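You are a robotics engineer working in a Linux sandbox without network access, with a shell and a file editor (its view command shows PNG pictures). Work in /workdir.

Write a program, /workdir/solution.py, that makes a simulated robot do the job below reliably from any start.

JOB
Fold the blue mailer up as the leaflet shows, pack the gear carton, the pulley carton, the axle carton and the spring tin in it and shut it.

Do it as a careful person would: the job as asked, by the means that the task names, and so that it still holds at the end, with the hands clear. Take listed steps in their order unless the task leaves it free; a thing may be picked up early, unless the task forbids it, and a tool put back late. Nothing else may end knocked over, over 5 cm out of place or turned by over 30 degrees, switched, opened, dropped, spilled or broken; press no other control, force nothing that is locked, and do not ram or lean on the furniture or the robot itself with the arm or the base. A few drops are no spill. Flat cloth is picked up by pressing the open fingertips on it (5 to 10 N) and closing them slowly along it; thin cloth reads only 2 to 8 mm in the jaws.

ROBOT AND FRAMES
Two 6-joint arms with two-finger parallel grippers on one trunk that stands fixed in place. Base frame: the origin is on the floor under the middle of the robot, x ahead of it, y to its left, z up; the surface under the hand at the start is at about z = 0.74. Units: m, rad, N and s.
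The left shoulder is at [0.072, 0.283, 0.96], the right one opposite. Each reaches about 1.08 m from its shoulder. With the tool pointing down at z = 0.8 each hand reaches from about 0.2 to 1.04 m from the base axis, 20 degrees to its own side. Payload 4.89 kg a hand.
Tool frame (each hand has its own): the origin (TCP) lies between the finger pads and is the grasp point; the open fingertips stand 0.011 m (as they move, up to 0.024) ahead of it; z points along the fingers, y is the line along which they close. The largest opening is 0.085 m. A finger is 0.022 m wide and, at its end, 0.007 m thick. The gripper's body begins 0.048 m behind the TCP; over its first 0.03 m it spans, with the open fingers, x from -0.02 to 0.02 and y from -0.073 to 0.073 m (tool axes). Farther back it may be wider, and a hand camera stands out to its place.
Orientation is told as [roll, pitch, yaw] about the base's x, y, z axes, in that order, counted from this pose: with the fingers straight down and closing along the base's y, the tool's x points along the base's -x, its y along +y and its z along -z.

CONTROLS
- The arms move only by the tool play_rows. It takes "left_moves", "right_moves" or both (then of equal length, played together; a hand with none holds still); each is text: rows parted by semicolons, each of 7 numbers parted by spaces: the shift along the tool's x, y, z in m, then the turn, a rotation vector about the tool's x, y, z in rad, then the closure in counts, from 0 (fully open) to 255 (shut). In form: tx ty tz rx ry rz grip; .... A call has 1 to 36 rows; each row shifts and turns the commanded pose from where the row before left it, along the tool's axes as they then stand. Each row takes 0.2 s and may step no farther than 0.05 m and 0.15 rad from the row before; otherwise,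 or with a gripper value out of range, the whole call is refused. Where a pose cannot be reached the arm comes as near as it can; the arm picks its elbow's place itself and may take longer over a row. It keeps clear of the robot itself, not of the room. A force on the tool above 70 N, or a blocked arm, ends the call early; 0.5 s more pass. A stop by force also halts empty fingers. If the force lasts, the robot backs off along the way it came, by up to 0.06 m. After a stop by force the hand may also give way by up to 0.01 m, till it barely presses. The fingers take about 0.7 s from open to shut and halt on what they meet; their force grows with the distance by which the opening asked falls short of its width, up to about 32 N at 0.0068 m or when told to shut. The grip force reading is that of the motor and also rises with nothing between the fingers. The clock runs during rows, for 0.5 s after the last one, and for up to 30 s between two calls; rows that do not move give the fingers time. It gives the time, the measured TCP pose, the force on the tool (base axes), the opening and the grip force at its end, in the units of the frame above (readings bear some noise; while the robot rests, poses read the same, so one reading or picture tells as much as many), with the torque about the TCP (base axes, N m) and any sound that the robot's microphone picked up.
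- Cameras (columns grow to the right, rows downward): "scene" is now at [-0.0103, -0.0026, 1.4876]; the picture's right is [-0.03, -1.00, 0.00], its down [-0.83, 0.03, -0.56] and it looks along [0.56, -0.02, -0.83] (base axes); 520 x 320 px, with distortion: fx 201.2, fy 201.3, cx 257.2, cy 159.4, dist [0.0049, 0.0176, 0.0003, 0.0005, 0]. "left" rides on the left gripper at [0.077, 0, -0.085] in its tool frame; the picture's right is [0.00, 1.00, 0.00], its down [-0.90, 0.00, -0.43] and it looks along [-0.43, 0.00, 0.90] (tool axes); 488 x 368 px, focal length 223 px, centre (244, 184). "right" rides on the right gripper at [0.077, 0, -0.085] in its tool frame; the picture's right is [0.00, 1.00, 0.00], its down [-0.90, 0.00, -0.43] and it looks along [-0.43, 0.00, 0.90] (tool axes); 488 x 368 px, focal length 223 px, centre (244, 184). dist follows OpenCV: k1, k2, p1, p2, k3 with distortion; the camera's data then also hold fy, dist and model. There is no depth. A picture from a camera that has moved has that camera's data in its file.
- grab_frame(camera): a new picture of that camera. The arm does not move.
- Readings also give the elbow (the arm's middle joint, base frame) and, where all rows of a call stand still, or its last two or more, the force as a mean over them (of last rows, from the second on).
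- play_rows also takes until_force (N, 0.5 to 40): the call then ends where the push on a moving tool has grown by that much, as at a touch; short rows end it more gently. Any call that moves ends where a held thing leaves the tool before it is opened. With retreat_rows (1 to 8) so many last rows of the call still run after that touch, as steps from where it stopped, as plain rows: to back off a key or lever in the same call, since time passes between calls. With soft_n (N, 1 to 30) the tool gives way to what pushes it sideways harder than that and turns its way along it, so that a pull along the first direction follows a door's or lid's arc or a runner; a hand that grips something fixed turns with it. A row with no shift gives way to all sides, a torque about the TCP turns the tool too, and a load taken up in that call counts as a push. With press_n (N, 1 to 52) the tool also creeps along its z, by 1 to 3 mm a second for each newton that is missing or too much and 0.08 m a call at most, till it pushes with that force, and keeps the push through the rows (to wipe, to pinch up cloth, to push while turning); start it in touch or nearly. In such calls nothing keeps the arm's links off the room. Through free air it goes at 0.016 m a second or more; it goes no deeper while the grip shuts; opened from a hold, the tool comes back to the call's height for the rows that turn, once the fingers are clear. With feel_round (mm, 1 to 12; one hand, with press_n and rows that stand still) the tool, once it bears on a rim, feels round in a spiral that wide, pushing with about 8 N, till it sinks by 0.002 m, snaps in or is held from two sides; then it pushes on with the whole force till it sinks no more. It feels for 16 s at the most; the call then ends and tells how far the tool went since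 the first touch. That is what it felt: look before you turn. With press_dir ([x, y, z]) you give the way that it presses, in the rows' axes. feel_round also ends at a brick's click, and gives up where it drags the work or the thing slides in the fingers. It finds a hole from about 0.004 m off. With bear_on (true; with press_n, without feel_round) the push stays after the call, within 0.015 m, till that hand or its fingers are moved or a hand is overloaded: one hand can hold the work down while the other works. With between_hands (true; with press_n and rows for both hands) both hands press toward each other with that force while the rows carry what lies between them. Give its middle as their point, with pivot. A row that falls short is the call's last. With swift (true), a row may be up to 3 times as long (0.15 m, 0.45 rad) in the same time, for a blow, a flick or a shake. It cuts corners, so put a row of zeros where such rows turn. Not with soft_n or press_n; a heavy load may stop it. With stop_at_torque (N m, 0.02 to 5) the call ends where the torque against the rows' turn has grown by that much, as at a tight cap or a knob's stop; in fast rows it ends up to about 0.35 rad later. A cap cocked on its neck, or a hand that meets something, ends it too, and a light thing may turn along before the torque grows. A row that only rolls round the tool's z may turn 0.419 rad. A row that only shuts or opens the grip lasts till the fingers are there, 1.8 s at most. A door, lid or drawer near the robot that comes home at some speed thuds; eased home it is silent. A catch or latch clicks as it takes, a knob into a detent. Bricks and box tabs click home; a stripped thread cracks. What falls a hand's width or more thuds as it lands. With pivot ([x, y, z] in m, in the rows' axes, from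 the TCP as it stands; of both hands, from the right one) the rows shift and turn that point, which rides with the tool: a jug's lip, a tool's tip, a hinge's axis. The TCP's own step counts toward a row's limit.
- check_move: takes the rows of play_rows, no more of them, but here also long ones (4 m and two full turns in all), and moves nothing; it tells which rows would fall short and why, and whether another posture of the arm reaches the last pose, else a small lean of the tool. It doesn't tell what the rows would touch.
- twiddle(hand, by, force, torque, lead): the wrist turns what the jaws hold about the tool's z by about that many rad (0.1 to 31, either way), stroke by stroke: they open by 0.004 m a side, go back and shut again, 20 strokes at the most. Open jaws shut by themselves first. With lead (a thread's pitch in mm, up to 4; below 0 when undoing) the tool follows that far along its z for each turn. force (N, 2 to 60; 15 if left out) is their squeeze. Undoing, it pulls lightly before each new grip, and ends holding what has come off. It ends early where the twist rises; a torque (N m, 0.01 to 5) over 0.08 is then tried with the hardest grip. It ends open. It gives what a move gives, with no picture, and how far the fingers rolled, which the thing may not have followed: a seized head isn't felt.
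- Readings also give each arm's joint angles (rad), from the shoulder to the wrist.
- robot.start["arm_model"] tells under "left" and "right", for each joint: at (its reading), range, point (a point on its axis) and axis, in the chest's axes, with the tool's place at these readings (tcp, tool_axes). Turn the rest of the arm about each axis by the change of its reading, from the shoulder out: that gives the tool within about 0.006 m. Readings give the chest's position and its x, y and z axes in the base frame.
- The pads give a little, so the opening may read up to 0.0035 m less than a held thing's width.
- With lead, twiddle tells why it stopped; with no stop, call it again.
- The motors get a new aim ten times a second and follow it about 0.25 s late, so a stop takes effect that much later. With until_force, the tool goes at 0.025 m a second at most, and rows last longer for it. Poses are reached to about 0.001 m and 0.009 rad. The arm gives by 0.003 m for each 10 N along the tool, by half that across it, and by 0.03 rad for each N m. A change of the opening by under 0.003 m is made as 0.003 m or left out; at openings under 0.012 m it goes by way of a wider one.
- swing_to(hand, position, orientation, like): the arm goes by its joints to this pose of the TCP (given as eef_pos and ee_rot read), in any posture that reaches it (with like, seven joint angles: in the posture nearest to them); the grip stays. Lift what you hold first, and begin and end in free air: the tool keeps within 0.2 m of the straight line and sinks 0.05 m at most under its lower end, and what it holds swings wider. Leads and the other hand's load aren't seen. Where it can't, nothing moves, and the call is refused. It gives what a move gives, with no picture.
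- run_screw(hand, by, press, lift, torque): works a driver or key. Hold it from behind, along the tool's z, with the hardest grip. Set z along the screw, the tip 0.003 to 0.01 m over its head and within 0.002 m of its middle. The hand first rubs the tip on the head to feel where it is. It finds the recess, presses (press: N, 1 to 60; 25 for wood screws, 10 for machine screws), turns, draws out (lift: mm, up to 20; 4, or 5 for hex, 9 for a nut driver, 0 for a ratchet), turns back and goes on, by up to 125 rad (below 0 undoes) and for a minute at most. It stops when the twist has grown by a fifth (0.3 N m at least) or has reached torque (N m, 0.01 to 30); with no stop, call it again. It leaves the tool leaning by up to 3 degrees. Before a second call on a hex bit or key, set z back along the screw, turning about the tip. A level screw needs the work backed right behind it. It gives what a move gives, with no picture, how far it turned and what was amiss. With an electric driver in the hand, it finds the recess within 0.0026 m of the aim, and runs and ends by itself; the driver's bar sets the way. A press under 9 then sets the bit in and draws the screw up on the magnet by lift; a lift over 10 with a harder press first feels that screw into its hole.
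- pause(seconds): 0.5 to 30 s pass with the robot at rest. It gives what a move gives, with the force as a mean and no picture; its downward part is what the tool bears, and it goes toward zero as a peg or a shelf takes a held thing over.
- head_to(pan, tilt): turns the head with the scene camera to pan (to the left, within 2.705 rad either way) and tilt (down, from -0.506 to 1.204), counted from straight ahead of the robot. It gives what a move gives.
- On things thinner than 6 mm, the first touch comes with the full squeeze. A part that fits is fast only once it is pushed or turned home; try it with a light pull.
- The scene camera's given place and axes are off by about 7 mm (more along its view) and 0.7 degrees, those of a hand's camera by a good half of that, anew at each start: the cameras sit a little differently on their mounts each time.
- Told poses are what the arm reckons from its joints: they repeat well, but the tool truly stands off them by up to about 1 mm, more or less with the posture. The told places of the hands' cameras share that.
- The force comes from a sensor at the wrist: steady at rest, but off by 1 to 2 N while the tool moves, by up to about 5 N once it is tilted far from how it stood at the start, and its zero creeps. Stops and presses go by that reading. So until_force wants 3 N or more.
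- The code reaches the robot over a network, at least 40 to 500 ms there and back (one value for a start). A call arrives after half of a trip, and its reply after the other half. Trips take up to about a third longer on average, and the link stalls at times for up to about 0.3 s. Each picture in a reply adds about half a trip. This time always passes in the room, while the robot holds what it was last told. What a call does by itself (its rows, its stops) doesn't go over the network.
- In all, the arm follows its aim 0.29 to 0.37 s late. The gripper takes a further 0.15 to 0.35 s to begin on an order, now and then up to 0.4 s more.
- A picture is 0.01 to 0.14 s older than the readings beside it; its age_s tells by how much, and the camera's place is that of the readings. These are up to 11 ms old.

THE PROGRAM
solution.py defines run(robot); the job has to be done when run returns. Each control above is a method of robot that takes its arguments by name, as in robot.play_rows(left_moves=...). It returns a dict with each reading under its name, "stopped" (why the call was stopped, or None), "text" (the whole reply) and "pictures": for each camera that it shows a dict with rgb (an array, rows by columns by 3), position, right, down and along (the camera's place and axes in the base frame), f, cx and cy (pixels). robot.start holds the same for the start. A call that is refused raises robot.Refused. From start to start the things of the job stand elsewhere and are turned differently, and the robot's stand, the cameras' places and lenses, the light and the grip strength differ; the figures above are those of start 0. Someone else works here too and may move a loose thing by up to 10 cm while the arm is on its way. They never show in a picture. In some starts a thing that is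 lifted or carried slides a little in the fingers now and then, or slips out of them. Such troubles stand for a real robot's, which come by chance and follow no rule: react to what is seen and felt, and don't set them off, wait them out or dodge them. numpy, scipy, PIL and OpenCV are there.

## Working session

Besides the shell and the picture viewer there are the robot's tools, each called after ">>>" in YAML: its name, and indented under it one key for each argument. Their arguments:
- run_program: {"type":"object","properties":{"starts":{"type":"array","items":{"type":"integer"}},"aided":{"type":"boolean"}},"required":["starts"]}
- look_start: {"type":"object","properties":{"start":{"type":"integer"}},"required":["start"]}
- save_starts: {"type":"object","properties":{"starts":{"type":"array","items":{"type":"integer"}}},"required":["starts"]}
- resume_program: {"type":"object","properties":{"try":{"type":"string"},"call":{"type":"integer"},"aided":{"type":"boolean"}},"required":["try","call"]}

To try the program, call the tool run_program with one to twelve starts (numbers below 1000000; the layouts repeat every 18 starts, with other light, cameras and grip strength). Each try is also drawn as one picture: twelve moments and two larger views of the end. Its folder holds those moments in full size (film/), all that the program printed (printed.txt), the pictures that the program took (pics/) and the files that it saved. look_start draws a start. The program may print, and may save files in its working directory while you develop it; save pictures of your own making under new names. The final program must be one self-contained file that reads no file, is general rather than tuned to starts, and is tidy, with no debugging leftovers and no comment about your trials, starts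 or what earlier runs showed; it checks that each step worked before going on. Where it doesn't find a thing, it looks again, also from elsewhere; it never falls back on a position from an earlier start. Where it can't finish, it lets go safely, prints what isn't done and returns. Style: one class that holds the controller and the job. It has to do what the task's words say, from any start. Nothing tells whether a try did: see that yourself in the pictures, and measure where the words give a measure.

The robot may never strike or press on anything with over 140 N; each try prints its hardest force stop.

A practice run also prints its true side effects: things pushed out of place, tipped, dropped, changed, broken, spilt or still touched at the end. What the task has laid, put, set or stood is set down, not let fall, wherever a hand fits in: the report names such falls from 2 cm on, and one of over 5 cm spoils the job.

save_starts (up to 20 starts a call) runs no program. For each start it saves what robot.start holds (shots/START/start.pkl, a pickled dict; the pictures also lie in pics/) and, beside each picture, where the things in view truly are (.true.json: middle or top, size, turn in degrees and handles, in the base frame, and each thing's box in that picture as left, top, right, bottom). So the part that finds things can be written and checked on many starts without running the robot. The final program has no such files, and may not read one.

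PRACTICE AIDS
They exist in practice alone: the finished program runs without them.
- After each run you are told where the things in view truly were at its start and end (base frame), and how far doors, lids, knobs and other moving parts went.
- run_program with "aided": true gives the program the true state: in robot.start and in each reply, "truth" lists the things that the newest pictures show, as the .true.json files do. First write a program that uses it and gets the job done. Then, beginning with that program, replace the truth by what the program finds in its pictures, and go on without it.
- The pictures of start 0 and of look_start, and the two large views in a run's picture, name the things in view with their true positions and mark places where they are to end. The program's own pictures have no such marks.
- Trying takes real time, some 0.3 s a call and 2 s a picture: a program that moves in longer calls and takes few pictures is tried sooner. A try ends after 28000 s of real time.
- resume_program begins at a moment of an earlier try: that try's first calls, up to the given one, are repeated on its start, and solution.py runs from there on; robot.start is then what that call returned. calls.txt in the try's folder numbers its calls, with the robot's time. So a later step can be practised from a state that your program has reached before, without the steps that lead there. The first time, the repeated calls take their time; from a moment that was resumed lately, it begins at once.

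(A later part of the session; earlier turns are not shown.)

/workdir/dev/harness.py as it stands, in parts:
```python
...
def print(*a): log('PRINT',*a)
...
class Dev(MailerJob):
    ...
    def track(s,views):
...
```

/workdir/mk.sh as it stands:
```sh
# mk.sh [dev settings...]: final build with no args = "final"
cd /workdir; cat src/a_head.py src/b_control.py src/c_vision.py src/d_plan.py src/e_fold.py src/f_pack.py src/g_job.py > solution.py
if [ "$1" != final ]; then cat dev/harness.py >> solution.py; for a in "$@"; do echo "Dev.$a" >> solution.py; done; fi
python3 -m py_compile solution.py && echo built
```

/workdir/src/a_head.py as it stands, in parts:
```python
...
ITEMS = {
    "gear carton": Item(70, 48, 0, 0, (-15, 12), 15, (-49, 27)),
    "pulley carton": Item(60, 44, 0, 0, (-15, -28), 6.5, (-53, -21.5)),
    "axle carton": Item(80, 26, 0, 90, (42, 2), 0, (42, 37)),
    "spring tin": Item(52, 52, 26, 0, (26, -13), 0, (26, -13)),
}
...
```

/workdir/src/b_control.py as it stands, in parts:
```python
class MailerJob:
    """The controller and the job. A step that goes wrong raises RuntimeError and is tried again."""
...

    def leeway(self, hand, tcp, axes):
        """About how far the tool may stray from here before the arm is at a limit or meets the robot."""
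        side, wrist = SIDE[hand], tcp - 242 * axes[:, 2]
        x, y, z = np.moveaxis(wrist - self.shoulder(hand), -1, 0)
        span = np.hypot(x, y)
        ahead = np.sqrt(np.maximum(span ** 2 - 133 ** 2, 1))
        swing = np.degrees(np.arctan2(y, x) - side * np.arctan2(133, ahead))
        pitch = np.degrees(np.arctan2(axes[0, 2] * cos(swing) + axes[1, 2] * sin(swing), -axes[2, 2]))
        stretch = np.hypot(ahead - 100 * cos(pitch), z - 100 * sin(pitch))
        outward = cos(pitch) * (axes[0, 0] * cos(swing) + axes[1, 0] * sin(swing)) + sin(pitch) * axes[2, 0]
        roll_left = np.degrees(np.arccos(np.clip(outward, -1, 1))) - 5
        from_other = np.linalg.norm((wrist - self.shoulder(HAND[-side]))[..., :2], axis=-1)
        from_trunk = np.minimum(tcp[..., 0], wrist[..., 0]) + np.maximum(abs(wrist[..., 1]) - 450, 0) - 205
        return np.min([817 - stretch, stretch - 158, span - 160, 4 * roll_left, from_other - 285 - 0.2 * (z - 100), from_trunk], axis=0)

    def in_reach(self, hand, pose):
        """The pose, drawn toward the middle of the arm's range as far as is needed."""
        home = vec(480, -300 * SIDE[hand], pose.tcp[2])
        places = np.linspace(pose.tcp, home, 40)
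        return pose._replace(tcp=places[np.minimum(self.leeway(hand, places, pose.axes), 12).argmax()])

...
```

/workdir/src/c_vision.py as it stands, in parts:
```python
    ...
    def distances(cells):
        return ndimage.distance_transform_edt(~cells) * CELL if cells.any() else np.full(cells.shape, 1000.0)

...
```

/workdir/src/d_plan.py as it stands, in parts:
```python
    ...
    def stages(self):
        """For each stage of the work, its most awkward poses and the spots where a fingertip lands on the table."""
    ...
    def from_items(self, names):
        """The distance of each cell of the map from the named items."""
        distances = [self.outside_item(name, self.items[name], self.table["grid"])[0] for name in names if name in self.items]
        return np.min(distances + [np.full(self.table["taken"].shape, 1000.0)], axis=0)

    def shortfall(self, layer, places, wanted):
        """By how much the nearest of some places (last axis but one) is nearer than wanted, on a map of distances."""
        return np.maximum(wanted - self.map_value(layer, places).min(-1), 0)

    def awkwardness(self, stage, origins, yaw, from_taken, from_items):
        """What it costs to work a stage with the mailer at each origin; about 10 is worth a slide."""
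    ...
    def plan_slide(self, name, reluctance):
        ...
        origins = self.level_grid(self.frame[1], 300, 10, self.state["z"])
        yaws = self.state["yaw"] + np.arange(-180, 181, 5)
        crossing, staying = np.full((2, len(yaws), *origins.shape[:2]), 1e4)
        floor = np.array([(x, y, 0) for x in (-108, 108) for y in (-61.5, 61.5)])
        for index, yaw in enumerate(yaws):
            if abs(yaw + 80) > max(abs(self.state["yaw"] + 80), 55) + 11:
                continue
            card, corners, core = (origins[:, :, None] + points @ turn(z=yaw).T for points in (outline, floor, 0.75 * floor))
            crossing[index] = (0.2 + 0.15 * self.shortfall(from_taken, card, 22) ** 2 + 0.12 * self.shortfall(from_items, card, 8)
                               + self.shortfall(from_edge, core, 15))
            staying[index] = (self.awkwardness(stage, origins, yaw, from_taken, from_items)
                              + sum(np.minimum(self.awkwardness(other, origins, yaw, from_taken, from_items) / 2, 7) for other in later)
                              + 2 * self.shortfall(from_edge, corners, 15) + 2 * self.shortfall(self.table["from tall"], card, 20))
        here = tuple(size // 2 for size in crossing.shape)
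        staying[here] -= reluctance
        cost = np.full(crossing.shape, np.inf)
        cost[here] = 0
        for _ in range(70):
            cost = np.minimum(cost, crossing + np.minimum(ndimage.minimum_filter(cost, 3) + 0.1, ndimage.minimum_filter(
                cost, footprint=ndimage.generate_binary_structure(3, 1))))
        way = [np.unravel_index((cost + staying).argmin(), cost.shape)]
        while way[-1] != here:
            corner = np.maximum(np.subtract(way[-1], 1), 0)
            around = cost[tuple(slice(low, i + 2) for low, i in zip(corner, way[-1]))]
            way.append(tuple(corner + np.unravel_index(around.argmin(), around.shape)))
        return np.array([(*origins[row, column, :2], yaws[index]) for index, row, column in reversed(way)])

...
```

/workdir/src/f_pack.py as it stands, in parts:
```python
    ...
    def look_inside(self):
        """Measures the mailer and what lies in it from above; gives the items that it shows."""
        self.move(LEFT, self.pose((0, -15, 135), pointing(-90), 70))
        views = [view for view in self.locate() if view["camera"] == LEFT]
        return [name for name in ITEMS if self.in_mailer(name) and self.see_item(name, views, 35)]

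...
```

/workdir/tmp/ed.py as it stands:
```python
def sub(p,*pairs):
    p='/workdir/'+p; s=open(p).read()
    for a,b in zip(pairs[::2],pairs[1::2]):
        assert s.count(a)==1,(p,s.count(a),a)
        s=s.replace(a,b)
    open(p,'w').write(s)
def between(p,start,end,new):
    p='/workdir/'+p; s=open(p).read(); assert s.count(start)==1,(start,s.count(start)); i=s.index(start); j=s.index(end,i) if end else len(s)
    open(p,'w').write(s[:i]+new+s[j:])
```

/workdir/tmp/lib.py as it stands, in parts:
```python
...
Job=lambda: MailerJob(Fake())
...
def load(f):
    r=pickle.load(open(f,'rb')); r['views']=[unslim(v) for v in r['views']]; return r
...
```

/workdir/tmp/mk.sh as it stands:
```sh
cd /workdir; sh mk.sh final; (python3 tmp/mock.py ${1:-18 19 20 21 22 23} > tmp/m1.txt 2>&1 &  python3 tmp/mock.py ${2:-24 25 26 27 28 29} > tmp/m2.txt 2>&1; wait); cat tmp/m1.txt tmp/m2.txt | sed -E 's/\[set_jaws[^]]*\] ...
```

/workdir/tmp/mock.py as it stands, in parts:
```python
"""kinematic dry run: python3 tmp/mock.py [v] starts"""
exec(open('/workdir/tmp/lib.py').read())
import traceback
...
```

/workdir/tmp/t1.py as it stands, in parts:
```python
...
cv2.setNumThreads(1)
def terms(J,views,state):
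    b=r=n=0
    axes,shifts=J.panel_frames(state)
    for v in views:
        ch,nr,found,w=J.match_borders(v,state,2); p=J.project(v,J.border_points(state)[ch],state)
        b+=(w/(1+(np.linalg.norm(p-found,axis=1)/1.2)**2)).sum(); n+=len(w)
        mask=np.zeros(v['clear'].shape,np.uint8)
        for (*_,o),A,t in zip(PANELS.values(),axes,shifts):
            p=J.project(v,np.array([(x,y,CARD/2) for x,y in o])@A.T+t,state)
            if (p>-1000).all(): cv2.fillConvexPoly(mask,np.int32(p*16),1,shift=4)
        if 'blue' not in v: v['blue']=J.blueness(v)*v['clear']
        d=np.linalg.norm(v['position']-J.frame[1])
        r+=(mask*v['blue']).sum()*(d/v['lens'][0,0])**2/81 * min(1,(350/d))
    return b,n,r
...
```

```bash
cd /workdir && cat > tmp/p2.py <<'EOF'
exec(open('/workdir/tmp/lib.py').read())
import inspect
src=open('/workdir/src/b_control.py').read(); i=src.index('    def leeway'); j=src.index('    def in_reach')
code=src[i:j].replace('return np.min([','return np.array([').replace('], axis=0)\n\n','])\n\n').replace('    def leeway','    def terms')
exec('if 1:\n'+code); MailerJob.terms=terms
N=['far','elbow','span','roll','other','trunk','swing']
for n in sys.argv[1:]:
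    J=Job(); m=pickle.load(open(f'tmp/map{n}.pkl','rb')); J.state.update(m[0]); J.table=m[1]; J.items=m[2]
    print(n,[round(J.state[k]) for k in('x','y','yaw')],end=' ')
    ft,fi=J.distances(J.table['taken']),J.from_items(ITEMS)
    for name,st in J.stages().items():
        A,o=J.frame; T=np.array([J.terms(h,o+A@(p-24.5*t[:,2]),A@t) for h,p,t in st[0]]); i,j=np.unravel_index(T.argmin(),T.shape)
        c=J.awkwardness(st,o,J.state['yaw'],ft,fi); lw=max(36-T.min(),0)**2/14
        if c>6: print('| %s %.0f+%.0f %s%d:%s%.0f'%(name,lw,c-lw,st[0][i][0][0],i,N[j],T.min()),end=' ')
    print()
EOF
python3 tmp/p2.py $(seq 18 29)
```

```text
18 [591, -84, -81] | walls 247+15 r5:far-23 | right side 0+55 r5:far179 | packing 129+0 l1:far-7 | shutting 129+0 l1:far-7 
19 [380, -502, -98] | walls 1113+48 r3:elbow-89 | right ears 69+0 l0:other5 | left side 271+5 l4:other-26 | right side 69+14 l0:other5 | lid flaps 2257+0 l3:far-142 | packing 4198+0 l1:far-206 | shutting 4198+0 l1:far-206 
20 [393, -170, -87] | walls 0+100 r3:trunk52 | right ears 127+0 r3:elbow-6 | left side 7+0 r0:elbow26 | lid flaps 7+0 r0:elbow26 | packing 98+0 l2:other-1 | shutting 98+0 l2:other-1 
21 [669, -99, 23] | walls 101+0 r1:roll-2 | right ears 2684+0 r2:far-158 | left side 31+28 r0:roll15 | right side 6364+69 r5:far-262 | lid flaps 31+0 r0:roll15 | packing 668+0 l2:far-61 | shutting 668+0 l2:far-61 
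22 [384, -184, -63] | walls 19+0 r3:elbow20 | left side 77+5 l4:trunk3 | right side 0+35 l0:trunk62 | packing 721+0 l2:other-64 | shutting 721+0 l2:other-64 
23 [713, -101, -53] | walls 1403+45 r5:far-104 | right ears 534+0 r2:far-50 | right side 1827+0 r5:far-124 | lid flaps 92+0 l3:far0 | packing 399+0 l1:far-39 | shutting 399+0 l1:far-39 
24 [599, -92, -38] | walls 46+57 r5:far11 | right ears 110+0 r2:far-3 | right side 1076+0 r5:far-87 | lid flaps 57+0 l2:roll8 
25 [441, -197, -86] | walls 0+28 r3:trunk98 | packing 76+0 l2:other3 | shutting 76+0 l2:other3 
26 [391, -137, -113] | walls 0+92 r3:trunk97 | right ears 847+0 r3:elbow-73 | left side 70+0 r0:elbow5 | right side 509+0 r1:elbow-48 | lid flaps 70+0 r0:elbow5 | packing 42+0 r0:elbow12 | shutting 42+0 r0:elbow12 
27 [580, -135, -65] | walls 39+28 r5:far13 | packing 23+0 l1:far18 | shutting 23+0 l1:far18 
28 [586, -127, -52] | walls 28+28 r5:far16 | right side 100+0 r5:far-1 
29 [631, -73, -40] | walls 325+103 r5:far-31 | right ears 308+0 r2:far-30 | right side 1542+0 r5:far-111 | lid flaps 11+0 l2:roll24 
```

```bash
cd /workdir && python3 - <<'EOF'
exec(open('tmp/ed.py').read())
sub('src/d_plan.py','''card, 20))
''','''card, 20)
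                              + (max(abs(yaw + 80) - 25, 0) / 5) ** 2)
''',"0.12 * self.shortfall(from_items, card, 8)","0.2 * self.shortfall(from_items, card, 8)")
EOF
time sh tmp/mk.sh
```

```text
built
start 18
   lifting the back wall aside-g41 aside-p94 aside-a79 aside-p140 slide7(521,-43,-90) at(-240,-40),(130,-100)    
   rolling the right wall slide3(531,-33,-75)
start 19
   finding the blank [survey:611 l leeway -8]
   lifting the back wall aside-s41 slide8(379,-452,-137) at(-200,130),(80,150)  
   folding the right back ear slide7(409,-462,-102) [fold_ear:1101 r taken 0]
   folding the left wing aside-a114 aside-s115 slide8(409,-382,-102) slide8(429,-302,-102) slide8(509,-222,-62)  
   packing the gear carton slide3(509,-192,-62) 
   packing the axle carton aside-a87 
start 20
   lifting the back wall aside-g51 aside-a164 slide8(473,-159,-67) at(-190,10),(170,160) slide1(483,-149,-62) at(-200,-0),(180,40)   
start 21
   lifting the back wall aside-g39 slide8(609,-158,-17) at(50,120),(-150,-100) slide8(569,-158,-57) at(90,140),(100,-140)   
start 22
   folding the left back ear slide6(433,-154,-93)
start 23
   lifting the back wall aside-g166 aside-p53 aside-s82 slide8(633,-101,-92) at(-200,60),(90,-190) slide6(583,-41,-122) at(-220,50),(100,-160)    
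   folding the left back ear aside-p30 aside-s287 slide8(573,-51,-82)  
   rolling the right wall slide3(583,-51,-67)
start 24
   lifting the back wall aside-g51 aside-a83 slide8(518,-72,-62) at(10,150),(90,-120) slide2(498,-52,-72) at(-220,30),(150,-50)   
   rolling the right wall slide1(508,-52,-67)
start 25
   lifting the back wall aside-g81 aside-p158 slide5(420,-147,-86) at(-250,-20),(130,-10)   
start 26
   lifting the back wall slide8(370,-197,-77) at(-90,-100),(-60,170) slide7(330,-127,-112) at(-230,90),(40,140) 
   folding the right back ear slide8(410,-157,-97) slide2(430,-147,-87)
start 27
   lifting the back wall aside-a54 aside-s63 slide8(530,-55,-89) at(-270,70),(70,-100)   
   rolling the right wall slide3(540,-45,-74)
start 28
   lifting the back wall slide5(536,-147,-67) at(-200,0),(170,-110) 
start 29
   lifting the back wall aside-g31 aside-p84 aside-a125 aside-g42 aside-p233 aside-a206 slide8(551,-2,-74) at(-260,120),(40,-110) slide7(481,67,-104) at(-250,40),(70,-150)    [lift_back:992 r leeway -1] 
   rolling the right wall slide4(521,97,-84)
real	1m52.370s
user	3m25.251s
sys	0m0.992s
```

```bash
cd /workdir
sh mk.sh && df -h /workdir | tail -1 && du -sh runs
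```

```text
built
/dev/vda        252G  2.3G   79G   3% /
854M	runs
```

>>> run_program:
  starts: [36,37,38,39,40,41,44,47,48,49,50,51]
  aided: true

```text
start 36: the program ran to its end; ended at 176 s after 106 calls; force stops 0; side effects: none; picture: runs/038_start36/film.png
truly, at the start (base frame, m): blue mailer middle [0.59, -0.084, 0.741], turned -81.0 degrees; gear carton middle [0.363, 0.074, 0.749], turned 155.0 degrees; blue mailer inside top [0.594, -0.083, 0.743], turned -81.0 degrees; pulley carton middle [0.485, 0.201, 0.749], turned -52.0 degrees; axle carton middle [0.432, 0.139, 0.748], turned -80.0 degrees; spring tin middle [0.498, 0.297, 0.749], turned -98.0 degrees; blue mailer front wall middle [0.499, -0.099, 0.741], turned to 0.0 degrees (shut 90.0, open 0.0); blue mailer right front ear middle [0.521, -0.229, 0.741], turned to -0.0 degrees (shut 90.0, open 0.0); blue mailer right outer wall middle [0.613, -0.222, 0.741], turned to 0.0 degrees (shut 90.0, open 0.0); blue mailer back wall middle [0.682, -0.068, 0.741], turned to -0.0 degrees (shut 90.0, open 0.0); blue mailer right wall top middle [0.619, -0.256, 0.741], turned to 0.0 degrees (shut 90.0, open 0.0); blue mailer left front ear middle [0.478, 0.032, 0.741], turned to -0.0 degrees (shut 90.0, open 0.0); blue mailer right back ear middle [0.702, -0.199, 0.741], turned to 0.0 degrees (shut 90.0, open 0.0); blue mailer left outer wall middle [0.567, 0.055, 0.741], turned to 0.0 degrees (shut 90.0, open 0.0); blue mailer right inner wall middle [0.625, -0.29, 0.741], turned to 0.0 degrees (shut 90.0, open 0.0); blue mailer left inner wall middle [0.556, 0.123, 0.741], turned to 0.0 degrees (shut 90.0, open 0.0)
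truly, at the end (base frame, m): blue mailer middle [0.59, -0.084, 0.741], turned -81.0 degrees; gear carton middle [0.318, 0.087, 0.749], turned 154.0 degrees; blue mailer inside top [0.594, -0.083, 0.743], turned -81.0 degrees; pulley carton middle [0.569, 0.371, 0.749], turned -52.0 degrees; axle carton middle [0.345, 0.182, 0.748], turned -80.0 degrees; spring tin middle [0.498, 0.297, 0.749], turned -98.0 degrees; blue mailer left inner wall middle [0.556, 0.123, 0.742], turned to -0.0 degrees (shut 90.0, open 0.0)
truly, parts that move: blue mailer front wall turns from 90 (shut) to 0 (open) degrees: 0 at the start, 0 to 0 on the way, 0 at the end; blue mailer right front ear turns from 90 (shut) to 0 (open) degrees: -0 at the start, -0 to -0 on the way, 0 at the end; blue mailer right outer wall turns from 90 (shut) to 0 (open) degrees: 0 at the start, 0 to 0 on the way, 0 at the end; blue mailer back wall turns from 90 (shut) to 0 (open) degrees: -0 at the start, -0 to -0 on the way, 0 at the end; blue mailer right wall top turns from 90 (shut) to 0 (open) degrees: 0 at the start, 0 to 0 on the way, -0 at the end; blue mailer left front ear turns from 90 (shut) to 0 (open) degrees: -0 at the start, -0 to -0 on the way, 0 at the end; blue mailer right back ear turns from 90 (shut) to 0 (open) degrees: 0 at the start, 0 to 0 on the way, 0 at the end; blue mailer left outer wall turns from 90 (shut) to 0 (open) degrees: 0 at the start, 0 to 0 on the way, 0 at the end

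start 37: the program ran to its end; ended at 102 s after 49 calls; force stops 0; side effects: none; picture: runs/038_start37/film.png
truly, at the start (base frame, m): blue mailer middle [0.38, -0.501, 0.741], turned -98.0 degrees; gear carton middle [0.277, -0.084, 0.749], turned 109.0 degrees; blue mailer inside top [0.384, -0.502, 0.743], turned -98.0 degrees; pulley carton middle [0.277, -0.207, 0.749], turned 121.0 degrees; axle carton middle [0.541, -0.156, 0.748], turned -71.0 degrees; spring tin middle [0.377, -0.227, 0.749], turned -103.0 degrees; blue mailer back wall middle [0.472, -0.514, 0.741], turned to -0.0 degrees (shut 90.0, open 0.0); blue mailer lid middle [0.563, -0.526, 0.741], turned to -0.0 degrees (shut 90.0, open 0.0); blue mailer right back ear middle [0.453, -0.645, 0.741], turned to 0.0 degrees (shut 90.0, open 0.0); blue mailer right outer wall middle [0.361, -0.64, 0.741], turned to 0.0 degrees (shut 90.0, open 0.0); blue mailer left back ear middle [0.488, -0.382, 0.741], turned to 0.0 degrees (shut 90.0, open 0.0); blue mailer right lid wing middle [0.548, -0.645, 0.741], turned to 0.0 degrees (shut 90.0, open 0.0); blue mailer front wall middle [0.288, -0.489, 0.741], turned to 0.0 degrees (shut 90.0, open 0.0); blue mailer left outer wall middle [0.398, -0.363, 0.741], turned to 0.0 degrees (shut 90.0, open 0.0); blue mailer right wall top middle [0.357, -0.675, 0.741], turned to 0.0 degrees (shut 90.0, open 0.0); blue mailer left lid wing middle [0.579, -0.406, 0.741], turned to 0.0 degrees (shut 90.0, open 0.0)
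truly, at the end (base frame, m): blue mailer middle [0.38, -0.501, 0.741], turned -98.0 degrees; gear carton middle [0.277, -0.084, 0.749], turned 109.0 degrees; blue mailer inside top [0.384, -0.502, 0.743], turned -98.0 degrees; pulley carton middle [0.277, -0.207, 0.749], turned 121.0 degrees; axle carton middle [0.541, -0.156, 0.748], turned -71.0 degrees; spring tin middle [0.379, -0.187, 0.749], turned -103.0 degrees; blue mailer back wall middle [0.472, -0.514, 0.741], turned to -0.0 degrees (shut 90.0, open 0.0); blue mailer right outer wall middle [0.362, -0.64, 0.742], turned to 0.0 degrees (shut 90.0, open 0.0); blue mailer right back ear middle [0.453, -0.645, 0.742], turned to 0.0 degrees (shut 90.0, open 0.0); blue mailer front wall middle [0.288, -0.489, 0.742], turned to 0.0 degrees (shut 90.0, open 0.0); blue mailer right wall top middle [0.357, -0.675, 0.742], turned to -0.0 degrees (shut 90.0, open 0.0); blue mailer lid middle [0.563, -0.526, 0.741], turned to 0.0 degrees (shut 90.0, open 0.0); blue mailer right front ear middle [0.272, -0.621, 0.742], turned to 0.0 degrees (shut 90.0, open 0.0); blue mailer left outer wall middle [0.398, -0.363, 0.742], turned to 0.0 degrees (shut 90.0, open 0.0); blue mailer left back ear middle [0.488, -0.382, 0.742], turned to 0.0 degrees (shut 90.0, open 0.0); blue mailer right lid wing middle [0.548, -0.645, 0.741], turned to 0.0 degrees (shut 90.0, open 0.0)
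truly, parts that move: blue mailer back wall turns from 90 (shut) to 0 (open) degrees: -0 at the start, -0 to -0 on the way, -0 at the end; blue mailer lid turns from 90 (shut) to 0 (open) degrees: -0 at the start, -0 to -0 on the way, 0 at the end; blue mailer right back ear turns from 90 (shut) to 0 (open) degrees: 0 at the start, 0 to 0 on the way, 0 at the end; blue mailer right outer wall turns from 90 (shut) to 0 (open) degrees: 0 at the start, 0 to 0 on the way, 0 at the end; blue mailer left back ear turns from 90 (shut) to 0 (open) degrees: 0 at the start, 0 to 0 on the way, 0 at the end; blue mailer right lid wing turns from 90 (shut) to 0 (open) degrees: 0 at the start, 0 to 0 on the way, 0 at the end; blue mailer front wall turns from 90 (shut) to 0 (open) degrees: 0 at the start, 0 to 0 on the way, 0 at the end; blue mailer left outer wall turns from 90 (shut) to 0 (open) degrees: 0 at the start, 0 to 0 on the way, 0 at the end

start 38: the program ran to its end; ended at 94 s after 55 calls; force stops 0; side effects: none; picture: runs/038_start38/film.png
truly, at the start (base frame, m): blue mailer middle [0.393, -0.17, 0.741], turned -87.0 degrees; gear carton middle [0.542, 0.069, 0.749], turned 152.0 degrees; blue mailer inside top [0.397, -0.17, 0.743], turned -87.0 degrees; pulley carton middle [0.713, 0.126, 0.749], turned -66.0 degrees; axle carton middle [0.697, 0.02, 0.748], turned 145.0 degrees; spring tin middle [0.618, 0.179, 0.749], turned -125.0 degrees; blue mailer right lid wing middle [0.584, -0.281, 0.741], turned to 0.0 degrees (shut 90.0, open 0.0); blue mailer tuck flap middle [0.665, -0.156, 0.741], turned to -0.0 degrees (shut 90.0, open 0.0); blue mailer lid middle [0.577, -0.16, 0.741], turned to -0.0 degrees (shut 90.0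, open 0.0); blue mailer right back ear middle [0.491, -0.298, 0.741], turned to 0.0 degrees (shut 90.0, open 0.0); leaflet middle [0.899, -0.155, 0.873], turned -90.0 degrees; blue mailer back wall middle [0.486, -0.165, 0.741], turned to -0.0 degrees (shut 90.0, open 0.0); blue mailer left lid wing middle [0.571, -0.04, 0.741], turned to 0.0 degrees (shut 90.0, open 0.0); blue mailer right outer wall middle [0.4, -0.31, 0.741], turned to 0.0 degrees (shut 90.0, open 0.0); blue mailer right wall top middle [0.402, -0.345, 0.741], turned to 0.0 degrees (shut 90.0, open 0.0); blue mailer right inner wall middle [0.404, -0.379, 0.741], turned to 0.0 degrees (shut 90.0, open 0.0)
truly, at the end (base frame, m): blue mailer middle [0.393, -0.17, 0.741], turned -87.0 degrees; gear carton middle [0.603, 0.054, 0.749], turned 150.0 degrees; blue mailer inside top [0.397, -0.17, 0.743], turned -87.0 degrees; pulley carton middle [0.713, 0.126, 0.749], turned -66.0 degrees; axle carton middle [0.697, 0.02, 0.748], turned 145.0 degrees; spring tin middle [0.618, 0.179, 0.749], turned -125.0 degrees; red magnet middle [0.395, -0.514, 0.759], turned -90.0 degrees; blue magnet middle [0.395, -0.589, 0.759], turned -90.0 degrees; steel yoke ring middle [0.5, -0.525, 0.756], turned 90.0 degrees; blue mailer right inner wall middle [0.404, -0.379, 0.742], turned to -0.0 degrees (shut 90.0, open 0.0); motor foot middle [0.5, -0.69, 0.786], turned -90.0 degrees; blue mailer right wall top middle [0.402, -0.345, 0.742], turned to -0.0 degrees (shut 90.0, open 0.0); brown bearing bridge middle [0.62, -0.565, 0.744], turned -90.0 degrees; blue mailer right outer wall middle [0.4, -0.31, 0.742], turned to 0.0 degrees (shut 90.0, open 0.0); blue mailer right front ear middle [0.308, -0.308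, 0.742], turned to 0.0 degrees (shut 90.0, open 0.0); blue mailer right back ear middle [0.491, -0.298, 0.742], turned to 0.0 degrees (shut 90.0, open 0.0)
truly, parts that move: blue mailer right lid wing turns from 90 (shut) to 0 (open) degrees: 0 at the start, 0 to 0 on the way, 0 at the end; blue mailer tuck flap turns from 90 (shut) to 0 (open) degrees: -0 at the start, -0 to -0 on the way, -0 at the end; blue mailer lid turns from 90 (shut) to 0 (open) degrees: -0 at the start, -0 to -0 on the way, -0 at the end; blue mailer right back ear turns from 90 (shut) to 0 (open) degrees: 0 at the start, 0 to 0 on the way, 0 at the end; blue mailer back wall turns from 90 (shut) to 0 (open) degrees: -0 at the start, -0 to -0 on the way, 0 at the end; blue mailer left lid wing turns from 90 (shut) to 0 (open) degrees: 0 at the start, 0 to 0 on the way, 0 at the end; blue mailer right outer wall turns from 90 (shut) to 0 (open) degrees: 0 at the start, 0 to 0 on the way, 0 at the end; blue mailer right wall top turns from 90 (shut) to 0 (open) degrees: 0 at the start, 0 to 0 on the way, -0 at the end

start 39: the program ran to its end; ended at 95 s after 49 calls; force stops 0; side effects: none; picture: runs/038_start39/film.png
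truly, at the start (base frame, m): blue mailer middle [0.668, -0.099, 0.741], turned 22.0 degrees; gear carton middle [0.365, -0.037, 0.749], turned -176.0 degrees; blue mailer inside top [0.666, -0.096, 0.743], turned 22.0 degrees; pulley carton middle [0.336, 0.098, 0.749], turned 85.0 degrees; axle carton middle [0.393, 0.141, 0.748], turned -47.0 degrees; spring tin middle [0.476, 0.205, 0.749], turned -178.0 degrees; blue mailer tuck flap middle [0.564, 0.153, 0.741], turned to -0.0 degrees (shut 90.0, open 0.0); blue mailer left front ear middle [0.58, -0.234, 0.741], turned to -0.0 degrees (shut 90.0, open 0.0); blue mailer front wall middle [0.703, -0.185, 0.741], turned to 0.0 degrees (shut 90.0, open 0.0); blue mailer lid middle [0.598, 0.071, 0.741], turned to -0.0 degrees (shut 90.0, open 0.0); blue mailer left outer wall middle [0.538, -0.152, 0.741], turned to 0.0 degrees (shut 90.0, open 0.0); blue mailer right lid wing middle [0.709, 0.118, 0.741], turned to 0.0 degrees (shut 90.0, open 0.0); blue mailer left wall top middle [0.506, -0.165, 0.741], turned to 0.0 degrees (shut 90.0, open 0.0); red magnet middle [0.784, -0.438, 0.759], turned -45.0 degrees; blue mailer left inner wall middle [0.474, -0.178, 0.741], turned to 0.0 degrees (shut 90.0, open 0.0); blue mailer right front ear middle [0.825, -0.134, 0.741], turned to -0.0 degrees (shut 90.0, open 0.0)
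truly, at the end (base frame, m): blue mailer middle [0.668, -0.099, 0.741], turned 22.0 degrees; gear carton middle [0.336, -0.037, 0.749], turned -176.0 degrees; blue mailer inside top [0.666, -0.096, 0.743], turned 22.0 degrees; pulley carton middle [0.336, 0.098, 0.749], turned 85.0 degrees; axle carton middle [0.393, 0.141, 0.748], turned -47.0 degrees; spring tin middle [0.476, 0.205, 0.749], turned -178.0 degrees; door lever middle [0.573, 0.66, 1.021], turned to -0.0 degrees (shut 0.0, open 40.0); blue mailer tuck flap middle [0.564, 0.153, 0.741], turned to -0.0 degrees (shut 90.0, open 0.0)
truly, parts that move: blue mailer tuck flap turns from 90 (shut) to 0 (open) degrees: -0 at the start, -0 to -0 on the way, -0 at the end; blue mailer left front ear turns from 90 (shut) to 0 (open) degrees: -0 at the start, -0 to -0 on the way, 0 at the end; blue mailer front wall turns from 90 (shut) to 0 (open) degrees: 0 at the start, 0 to 0 on the way, 0 at the end; blue mailer lid turns from 90 (shut) to 0 (open) degrees: -0 at the start, -0 to -0 on the way, -0 at the end; blue mailer left outer wall turns from 90 (shut) to 0 (open) degrees: 0 at the start, 0 to 0 on the way, 0 at the end; blue mailer right lid wing turns from 90 (shut) to 0 (open) degrees: 0 at the start, 0 to 0 on the way, 0 at the end; blue mailer left wall top turns from 90 (shut) to 0 (open) degrees: 0 at the start, 0 to 0 on the way, -0 at the end; blue mailer left inner wall turns from 90 (shut) to 0 (open) degrees: 0 at the start, 0 to 0 on the way, -0 at the end

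start 40: the program ran to its end; ended at 462 s after 293 calls; force stops 1, the hardest at 70 N; side effects: none; picture: runs/038_start40/film.png
truly, at the start (base frame, m): blue mailer middle [0.383, -0.186, 0.741], turned -63.0 degrees; gear carton middle [0.322, 0.159, 0.749], turned -94.0 degrees; blue mailer inside top [0.387, -0.184, 0.743], turned -63.0 degrees; pulley carton middle [0.609, 0.124, 0.749], turned -175.0 degrees; axle carton middle [0.485, 0.128, 0.748], turned 151.0 degrees; spring tin middle [0.258, 0.064, 0.749], turned -174.0 degrees; leaflet middle [0.799, -0.14, 0.873], turned -91.0 degrees; blue mailer right lid wing middle [0.603, -0.209, 0.741], turned to 0.0 degrees (shut 90.0, open 0.0); blue mailer right back ear middle [0.525, -0.262, 0.741], turned to 0.0 degrees (shut 90.0, open 0.0); blue mailer tuck flap middle [0.626, -0.062, 0.741], turned to -0.0 degrees (shut 90.0, open 0.0); blue mailer lid middle [0.547, -0.102, 0.741], turned to -0.0 degrees (shut 90.0, open 0.0); blue mailer right inner wall middle [0.478, -0.372, 0.741], turned to 0.0 degrees (shut 90.0, open 0.0); blue mailer right wall top middle [0.463, -0.341, 0.741], turned to 0.0 degrees (shut 90.0, open 0.0); blue mailer right outer wall middle [0.447, -0.31, 0.741], turned to 0.0 degrees (shut 90.0, open 0.0); door lever middle [0.922, 0.411, 1.021], turned to -0.0 degrees (shut 0.0, open 40.0); blue mailer back wall middle [0.466, -0.143, 0.741], turned to -0.0 degrees (shut 90.0, open 0.0)
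truly, at the end (base frame, m): blue mailer middle [0.372, -0.183, 0.741], turned -60.0 degrees; gear carton middle [0.251, 0.189, 0.749], turned -94.0 degrees; blue mailer inside top [0.376, -0.181, 0.743], turned -60.0 degrees; spring tin middle [0.72, 0.184, 0.749], turned -175.0 degrees; blue mailer left lid wing middle [0.404, -0.026, 0.856], turned to 1.4 degrees (shut 90.0, open 0.0); blue mailer left front ear middle [0.227, -0.115, 0.742], turned to 0.1 degrees (shut 90.0, open 0.0); blue mailer left wall top middle [0.285, -0.032, 0.742], turned to -0.0 degrees (shut 90.0, open 0.0); blue mailer left inner wall middle [0.268, -0.002, 0.742], turned to -0.0 degrees (shut 90.0, open 0.0); blue mailer left outer wall middle [0.302, -0.062, 0.742], turned to 0.0 degrees (shut 90.0, open 0.0); blue mailer left back ear middle [0.372, -0.031, 0.768], turned to -0.0 degrees (shut 90.0, open 0.0); blue mailer tuck flap middle [0.483, -0.12, 0.94], turned to -0.0 degrees (shut 90.0, open 0.0); blue mailer lid middle [0.464, -0.13, 0.855], turned to 14.0 degrees (shut 90.0, open 0.0); blue mailer front wall middle [0.292, -0.23, 0.742], turned to 0.1 degrees (shut 90.0, open 0.0); blue mailer back wall middle [0.439, -0.145, 0.769], turned to 61.7 degrees (shut 90.0, open 0.0); steel yoke ring middle [0.4, -0.525, 0.756], turned 90.0 degrees; red magnet middle [0.295, -0.514, 0.759], turned -90.0 degrees
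truly, parts that move: blue mailer right lid wing turns from 90 (shut) to 0 (open) degrees: 0 at the start, 0 to 0 on the way, 0 at the end; blue mailer right back ear turns from 90 (shut) to 0 (open) degrees: 0 at the start, 0 to 0 on the way, -0 at the end; blue mailer tuck flap turns from 90 (shut) to 0 (open) degrees: -0 at the start, -0 to -0 on the way, -0 at the end; blue mailer lid turns from 90 (shut) to 0 (open) degrees: -0 at the start, -0 to 35 on the way, 14 at the end; blue mailer right inner wall turns from 90 (shut) to 0 (open) degrees: 0 at the start, 0 to 0 on the way, -0 at the end; blue mailer right wall top turns from 90 (shut) to 0 (open) degrees: 0 at the start, 0 to 0 on the way, -0 at the end; blue mailer right outer wall turns from 90 (shut) to 0 (open) degrees: 0 at the start, 0 to 0.1 on the way, 0 at the end; door lever turns from 0 (shut) to 40 (open) degrees: -0 at the start, -0 to -0 on the way, -0 at the end

start 41: the program ran to its end; ended at 190 s after 115 calls; force stops 0; side effects: none; picture: runs/038_start41/film.png
truly, at the start (base frame, m): blue mailer middle [0.713, -0.103, 0.741], turned -53.0 degrees; gear carton middle [0.57, 0.165, 0.749], turned 113.0 degrees; blue mailer inside top [0.716, -0.1, 0.743], turned -53.0 degrees; pulley carton middle [0.464, 0.001, 0.749], turned 100.0 degrees; axle carton middle [0.633, 0.22, 0.748], turned 148.0 degrees; spring tin middle [0.525, 0.096, 0.749], turned -137.0 degrees; door lever middle [0.715, 0.66, 1.021], turned to -0.0 degrees (shut 0.0, open 40.0); blue mailer front wall middle [0.639, -0.158, 0.741], turned to 0.0 degrees (shut 90.0, open 0.0); blue mailer right front ear middle [0.719, -0.263, 0.741], turned to -0.0 degrees (shut 90.0,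 open 0.0); blue mailer left front ear middle [0.56, -0.052, 0.741], turned to -0.0 degrees (shut 90.0, open 0.0); blue mailer right outer wall middle [0.797, -0.214, 0.741], turned to 0.0 degrees (shut 90.0, open 0.0); blue mailer right wall top middle [0.818, -0.242, 0.741], turned to 0.0 degrees (shut 90.0, open 0.0); blue mailer left outer wall middle [0.628, 0.009, 0.741], turned to 0.0 degrees (shut 90.0, open 0.0); blue mailer left lid wing middle [0.788, 0.105, 0.741], turned to 0.0 degrees (shut 90.0, open 0.0); blue mailer right inner wall middle [0.839, -0.269, 0.741], turned to 0.0 degrees (shut 90.0, open 0.0); blue mailer back wall middle [0.787, -0.046, 0.741], turned to -0.0 degrees (shut 90.0, open 0.0)
truly, at the end (base frame, m): blue mailer middle [0.713, -0.103, 0.741], turned -53.0 degrees; gear carton middle [0.677, 0.294, 0.749], turned 114.0 degrees; blue mailer inside top [0.716, -0.1, 0.743], turned -53.0 degrees; pulley carton middle [0.418, 0.029, 0.749], turned 100.0 degrees; axle carton middle [0.633, 0.22, 0.748], turned 148.0 degrees; spring tin middle [0.543, 0.183, 0.749], turned -141.0 degrees
truly, parts that move: door lever turns from 0 (shut) to 40 (open) degrees: -0 at the start, -0 to -0 on the way, -0 at the end; blue mailer front wall turns from 90 (shut) to 0 (open) degrees: 0 at the start, 0 to 0 on the way, 0 at the end; blue mailer right front ear turns from 90 (shut) to 0 (open) degrees: -0 at the start, -0 to -0 on the way, 0 at the end; blue mailer left front ear turns from 90 (shut) to 0 (open) degrees: -0 at the start, -0 to -0 on the way, 0 at the end; blue mailer right outer wall turns from 90 (shut) to 0 (open) degrees: 0 at the start, 0 to 0 on the way, 0 at the end; blue mailer right wall top turns from 90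 (shut) to 0 (open) degrees: 0 at the start, 0 to 0 on the way, -0 at the end; blue mailer left outer wall turns from 90 (shut) to 0 (open) degrees: 0 at the start, 0 to 0 on the way, 0 at the end; blue mailer left lid wing turns from 90 (shut) to 0 (open) degrees: 0 at the start, 0 to 0 on the way, 0 at the end

start 44: the program ran to its end; ended at 59 s after 30 calls; force stops 0; side effects: none; picture: runs/038_start44/film.png
truly, at the start (base frame, m): blue mailer middle [0.39, -0.137, 0.741], turned -113.0 degrees; gear carton middle [0.251, 0.169, 0.749], turned 71.0 degrees; blue mailer inside top [0.394, -0.138, 0.743], turned -113.0 degrees; pulley carton middle [0.673, 0.102, 0.749], turned 31.0 degrees; axle carton middle [0.564, 0.102, 0.748], turned 127.0 degrees; spring tin middle [0.372, 0.161, 0.749], turned -112.0 degrees; leaflet middle [0.792, -0.183, 0.873], turned -90.0 degrees; blue mailer tuck flap middle [0.641, -0.243, 0.741], turned to -0.0 degrees (shut 90.0, open 0.0); blue mailer lid middle [0.56, -0.209, 0.741], turned to -0.0 degrees (shut 90.0, open 0.0); blue mailer right lid wing middle [0.514, -0.32, 0.741], turned to 0.0 degrees (shut 90.0, open 0.0); blue mailer left lid wing middle [0.608, -0.098, 0.741], turned to 0.0 degrees (shut 90.0, open 0.0); blue mailer back wall middle [0.476, -0.173, 0.741], turned to -0.0 degrees (shut 90.0, open 0.0); blue mailer right back ear middle [0.423, -0.294, 0.741], turned to 0.0 degrees (shut 90.0, open 0.0); blue mailer left back ear middle [0.526, -0.05, 0.741], turned to 0.0 degrees (shut 90.0, open 0.0); door lever middle [0.922, 0.411, 1.021], turned to -0.0 degrees (shut 0.0, open 40.0); blue mailer left inner wall middle [0.472, 0.056, 0.741], turned to 0.0 degrees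 (shut 90.0, open 0.0)
truly, at the end (base frame, m): blue mailer middle [0.39, -0.137, 0.741], turned -113.0 degrees; gear carton middle [0.251, 0.169, 0.749], turned 71.0 degrees; blue mailer inside top [0.394, -0.138, 0.743], turned -113.0 degrees; pulley carton middle [0.673, 0.102, 0.749], turned 31.0 degrees; axle carton middle [0.564, 0.102, 0.748], turned 127.0 degrees; spring tin middle [0.372, 0.161, 0.749], turned -112.0 degrees; steel yoke ring middle [0.4, -0.525, 0.756], turned 90.0 degrees; red magnet middle [0.295, -0.514, 0.759], turned -90.0 degrees; blue magnet middle [0.295, -0.589, 0.759], turned -90.0 degrees; brown bearing bridge middle [0.52, -0.565, 0.744], turned -90.0 degrees; motor foot middle [0.4, -0.69, 0.786], turned -90.0 degrees; copper armature middle [0.535, -0.756, 0.798], turned 90.0 degrees; blue mailer right inner wall middle [0.309, -0.329, 0.742], turned to -0.0 degrees (shut 90.0, open 0.0); blue mailer right lid wing middle [0.514, -0.32, 0.741], turned to 0.0 degrees (shut 90.0, open 0.0); blue mailer right back ear middle [0.423, -0.294, 0.742], turned to 0.0 degrees (shut 90.0, open 0.0); blue mailer right wall top middle [0.322, -0.298, 0.742], turned to -0.0 degrees (shut 90.0, open 0.0)
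truly, parts that move: blue mailer tuck flap turns from 90 (shut) to 0 (open) degrees: -0 at the start, -0 to -0 on the way, -0 at the end; blue mailer lid turns from 90 (shut) to 0 (open) degrees: -0 at the start, -0 to -0 on the way, -0 at the end; blue mailer right lid wing turns from 90 (shut) to 0 (open) degrees: 0 at the start, 0 to 0 on the way, 0 at the end; blue mailer left lid wing turns from 90 (shut) to 0 (open) degrees: 0 at the start, 0 to 0 on the way, 0 at the end; blue mailer back wall turns from 90 (shut) to 0 (open) degrees: -0 at the start, -0 to -0 on the way, 0 at the end; blue mailer right back ear turns from 90 (shut) to 0 (open) degrees: 0 at the start, 0 to 0 on the way, 0 at the end; blue mailer left back ear turns from 90 (shut) to 0 (open) degrees: 0 at the start, 0 to 0 on the way, 0 at the end; door lever turns from 0 (shut) to 40 (open) degrees: -0 at the start, -0 to -0 on the way, -0 at the end

start 47: the program ran to its end; ended at 151 s after 87 calls; force stops 0; side effects: none; picture: runs/038_start47/film.png
truly, at the start (base frame, m): blue mailer middle [0.632, -0.073, 0.741], turned -40.0 degrees; gear carton middle [0.374, 0.087, 0.749], turned -47.0 degrees; blue mailer inside top [0.634, -0.07, 0.743], turned -40.0 degrees; pulley carton middle [0.473, 0.188, 0.749], turned 21.0 degrees; axle carton middle [0.578, 0.215, 0.748], turned 90.0 degrees; spring tin middle [0.63, 0.304, 0.749], turned -99.0 degrees; blue mailer front wall middle [0.572, -0.145, 0.741], turned to 0.0 degrees (shut 90.0, open 0.0); blue mailer right front ear middle [0.674, -0.229, 0.741], turned to -0.0 degrees (shut 90.0, open 0.0); blue mailer right outer wall middle [0.739, -0.163, 0.741], turned to 0.0 degrees (shut 90.0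, open 0.0); blue mailer right wall top middle [0.766, -0.185, 0.741], turned to 0.0 degrees (shut 90.0, open 0.0); blue mailer left front ear middle [0.471, -0.059, 0.741], turned to -0.0 degrees (shut 90.0, open 0.0); blue mailer right inner wall middle [0.792, -0.207, 0.741], turned to 0.0 degrees (shut 90.0, open 0.0); blue mailer back wall middle [0.691, -0.002, 0.741], turned to -0.0 degrees (shut 90.0, open 0.0); blue mailer right back ear middle [0.792, -0.088, 0.741], turned to 0.0 degrees (shut 90.0, open 0.0); blue mailer left outer wall middle [0.524, 0.016, 0.741], turned to 0.0 degrees (shut 90.0, open 0.0); blue mailer left wall top middle [0.497, 0.039, 0.741], turned to 0.0 degrees (shut 90.0, open 0.0)
truly, at the end (base frame, m): blue mailer middle [0.632, -0.073, 0.741], turned -40.0 degrees; gear carton middle [0.341, 0.094, 0.749], turned -46.0 degrees; blue mailer inside top [0.634, -0.07, 0.743], turned -40.0 degrees; pulley carton middle [0.377, 0.223, 0.749], turned 22.0 degrees; axle carton middle [0.528, 0.338, 0.748], turned 90.0 degrees; spring tin middle [0.63, 0.304, 0.749], turned -99.0 degrees
truly, parts that move: blue mailer front wall turns from 90 (shut) to 0 (open) degrees: 0 at the start, 0 to 0 on the way, 0 at the end; blue mailer right front ear turns from 90 (shut) to 0 (open) degrees: -0 at the start, -0 to -0 on the way, 0 at the end; blue mailer right outer wall turns from 90 (shut) to 0 (open) degrees: 0 at the start, 0 to 0 on the way, 0 at the end; blue mailer right wall top turns from 90 (shut) to 0 (open) degrees: 0 at the start, 0 to 0 on the way, -0 at the end; blue mailer left front ear turns from 90 (shut) to 0 (open) degrees: -0 at the start, -0 to -0 on the way, 0 at the end; blue mailer right inner wall turns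 from 90 (shut) to 0 (open) degrees: 0 at the start, 0 to 0 on the way, 0 at the end; blue mailer back wall turns from 90 (shut) to 0 (open) degrees: -0 at the start, -0 to -0 on the way, 0 at the end; blue mailer right back ear turns from 90 (shut) to 0 (open) degrees: 0 at the start, 0 to 0 on the way, 0 at the end

start 48: the program ran to its end; ended at 123 s after 68 calls; force stops 0; side effects: none; picture: runs/038_start48/film.png
truly, at the start (base frame, m): blue mailer middle [0.594, -0.22, 0.741], turned -50.0 degrees; gear carton middle [0.317, -0.022, 0.749], turned 157.0 degrees; blue mailer inside top [0.597, -0.217, 0.743], turned -50.0 degrees; pulley carton middle [0.395, 0.058, 0.749], turned 95.0 degrees; axle carton middle [0.591, 0.035, 0.748], turned 36.0 degrees; spring tin middle [0.627, 0.149, 0.749], turned 159.0 degrees; blue mailer right wall top middle [0.705, -0.354, 0.741], turned to 0.0 degrees (shut 90.0, open 0.0); blue mailer right front ear middle [0.608, -0.38, 0.741], turned to -0.0 degrees (shut 90.0, open 0.0); blue mailer right outer wall middle [0.683, -0.327, 0.741], turned to 0.0 degrees (shut 90.0, open 0.0); blue mailer right inner wall middle [0.727, -0.381, 0.741], turned to 0.0 degrees (shut 90.0, open 0.0); blue mailer right back ear middle [0.749, -0.263, 0.741], turned to 0.0 degrees (shut 90.0, open 0.0); red magnet middle [0.82, -0.473, 0.759], turned -45.0 degrees; blue mailer front wall middle [0.522, -0.279, 0.741], turned to 0.0 degrees (shut 90.0, open 0.0); steel yoke ring middle [0.902, -0.407, 0.756], turned 135.0 degrees; blue mailer back wall middle [0.665, -0.16, 0.741], turned to -0.0 degrees (shut 90.0, open 0.0); blue magnet middle [0.873, -0.526, 0.759], turned -45.0 degrees
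truly, at the end (base frame, m): blue mailer middle [0.594, -0.22, 0.741], turned -50.0 degrees; gear carton middle [0.317, -0.022, 0.749], turned 157.0 degrees; blue mailer inside top [0.597, -0.217, 0.743], turned -50.0 degrees; pulley carton middle [0.36, 0.065, 0.749], turned 94.0 degrees; axle carton middle [0.529, 0.136, 0.748], turned 36.0 degrees; spring tin middle [0.627, 0.149, 0.749], turned 159.0 degrees; blue mailer right front ear middle [0.608, -0.38, 0.742], turned to 0.0 degrees (shut 90.0, open 0.0); blue mailer front wall middle [0.522, -0.279, 0.742], turned to 0.0 degrees (shut 90.0, open 0.0); blue mailer left inner wall middle [0.46, -0.059, 0.742], turned to -0.0 degrees (shut 90.0, open 0.0)
truly, parts that move: blue mailer right wall top turns from 90 (shut) to 0 (open) degrees: 0 at the start, 0 to 0 on the way, -0 at the end; blue mailer right front ear turns from 90 (shut) to 0 (open) degrees: -0 at the start, -0 to -0 on the way, 0 at the end; blue mailer right outer wall turns from 90 (shut) to 0 (open) degrees: 0 at the start, 0 to 0 on the way, 0 at the end; blue mailer right inner wall turns from 90 (shut) to 0 (open) degrees: 0 at the start, 0 to 0 on the way, 0 at the end; blue mailer right back ear turns from 90 (shut) to 0 (open) degrees: 0 at the start, 0 to 0 on the way, 0 at the end; blue mailer front wall turns from 90 (shut) to 0 (open) degrees: 0 at the start, 0 to 0 on the way, 0 at the end; blue mailer back wall turns from 90 (shut) to 0 (open) degrees: -0 at the start, -0 to -0 on the way, 0 at the end; blue mailer left back ear turns from 90 (shut) to 0 (open) degrees: 0 at the start, 0 to 0 on the way, 0 at the end

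start 49: the program ran to its end; ended at 114 s after 66 calls; force stops 0; side effects: none; picture: runs/038_start49/film.png
truly, at the start (base frame, m): blue mailer middle [0.518, -0.184, 0.741], turned 56.0 degrees; gear carton middle [0.389, 0.186, 0.749], turned -100.0 degrees; blue mailer inside top [0.514, -0.182, 0.743], turned 56.0 degrees; pulley carton middle [0.469, 0.108, 0.749], turned 94.0 degrees; axle carton middle [0.716, 0.067, 0.748], turned -11.0 degrees; spring tin middle [0.579, 0.166, 0.749], turned 99.0 degrees; blue mailer front wall middle [0.595, -0.236, 0.741], turned to 0.0 degrees (shut 90.0, open 0.0); leaflet middle [0.886, -0.162, 0.873], turned -93.0 degrees; blue mailer left front ear middle [0.52, -0.345, 0.741], turned to -0.0 degrees (shut 90.0, open 0.0); door lever middle [1.022, 0.412, 1.021], turned to -0.0 degrees (shut 0.0, open 40.0); blue mailer right front ear middle [0.668, -0.125, 0.741], turned to -0.0 degrees (shut 90.0, open 0.0); brown bearing bridge middle [0.62, -0.565, 0.744], turned -90.0 degrees; blue mailer left outer wall middle [0.44, -0.3, 0.741], turned to 0.0 degrees (shut 90.0, open 0.0); steel yoke ring middle [0.5, -0.525, 0.756], turned 90.0 degrees; blue mailer left wall top middle [0.42, -0.329, 0.741], turned to 0.0 degrees (shut 90.0, open 0.0); blue mailer right outer wall middle [0.596, -0.068, 0.741], turned to 0.0 degrees (shut 90.0, open 0.0)
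truly, at the end (base frame, m): blue mailer middle [0.518, -0.184, 0.741], turned 56.0 degrees; gear carton middle [0.389, 0.186, 0.749], turned -100.0 degrees; blue mailer inside top [0.514, -0.182, 0.743], turned 56.0 degrees; pulley carton middle [0.469, 0.108, 0.749], turned 94.0 degrees; axle carton middle [0.757, 0.113, 0.748], turned -12.0 degrees; spring tin middle [0.579, 0.166, 0.749], turned 99.0 degrees; blue mailer left outer wall middle [0.44, -0.3, 0.742], turned to 0.0 degrees (shut 90.0, open 0.0); blue mailer left wall top middle [0.42, -0.329, 0.742], turned to -0.0 degrees (shut 90.0, open 0.0); blue mailer left front ear middle [0.52, -0.345, 0.742], turned to 0.0 degrees (shut 90.0, open 0.0); blue mailer front wall middle [0.595, -0.236, 0.742], turned to 0.0 degrees (shut 90.0, open 0.0); blue mailer left back ear middle [0.368, -0.243, 0.742], turned to 0.0 degrees (shut 90.0, open 0.0); blue mailer back wall middle [0.44, -0.132, 0.741], turned to 0.0 degrees (shut 90.0, open 0.0); blue mailer left inner wall middle [0.401, -0.358, 0.742], turned to -0.0 degrees (shut 90.0, open 0.0); blue mailer left lid wing middle [0.297, -0.18, 0.741], turned to 0.0 degrees (shut 90.0, open 0.0); blue mailer lid middle [0.365, -0.081, 0.741], turned to -0.0 degrees (shut 90.0, open 0.0); blue mailer right outer wall middle [0.596, -0.068, 0.742], turned to 0.0 degrees (shut 90.0, open 0.0)
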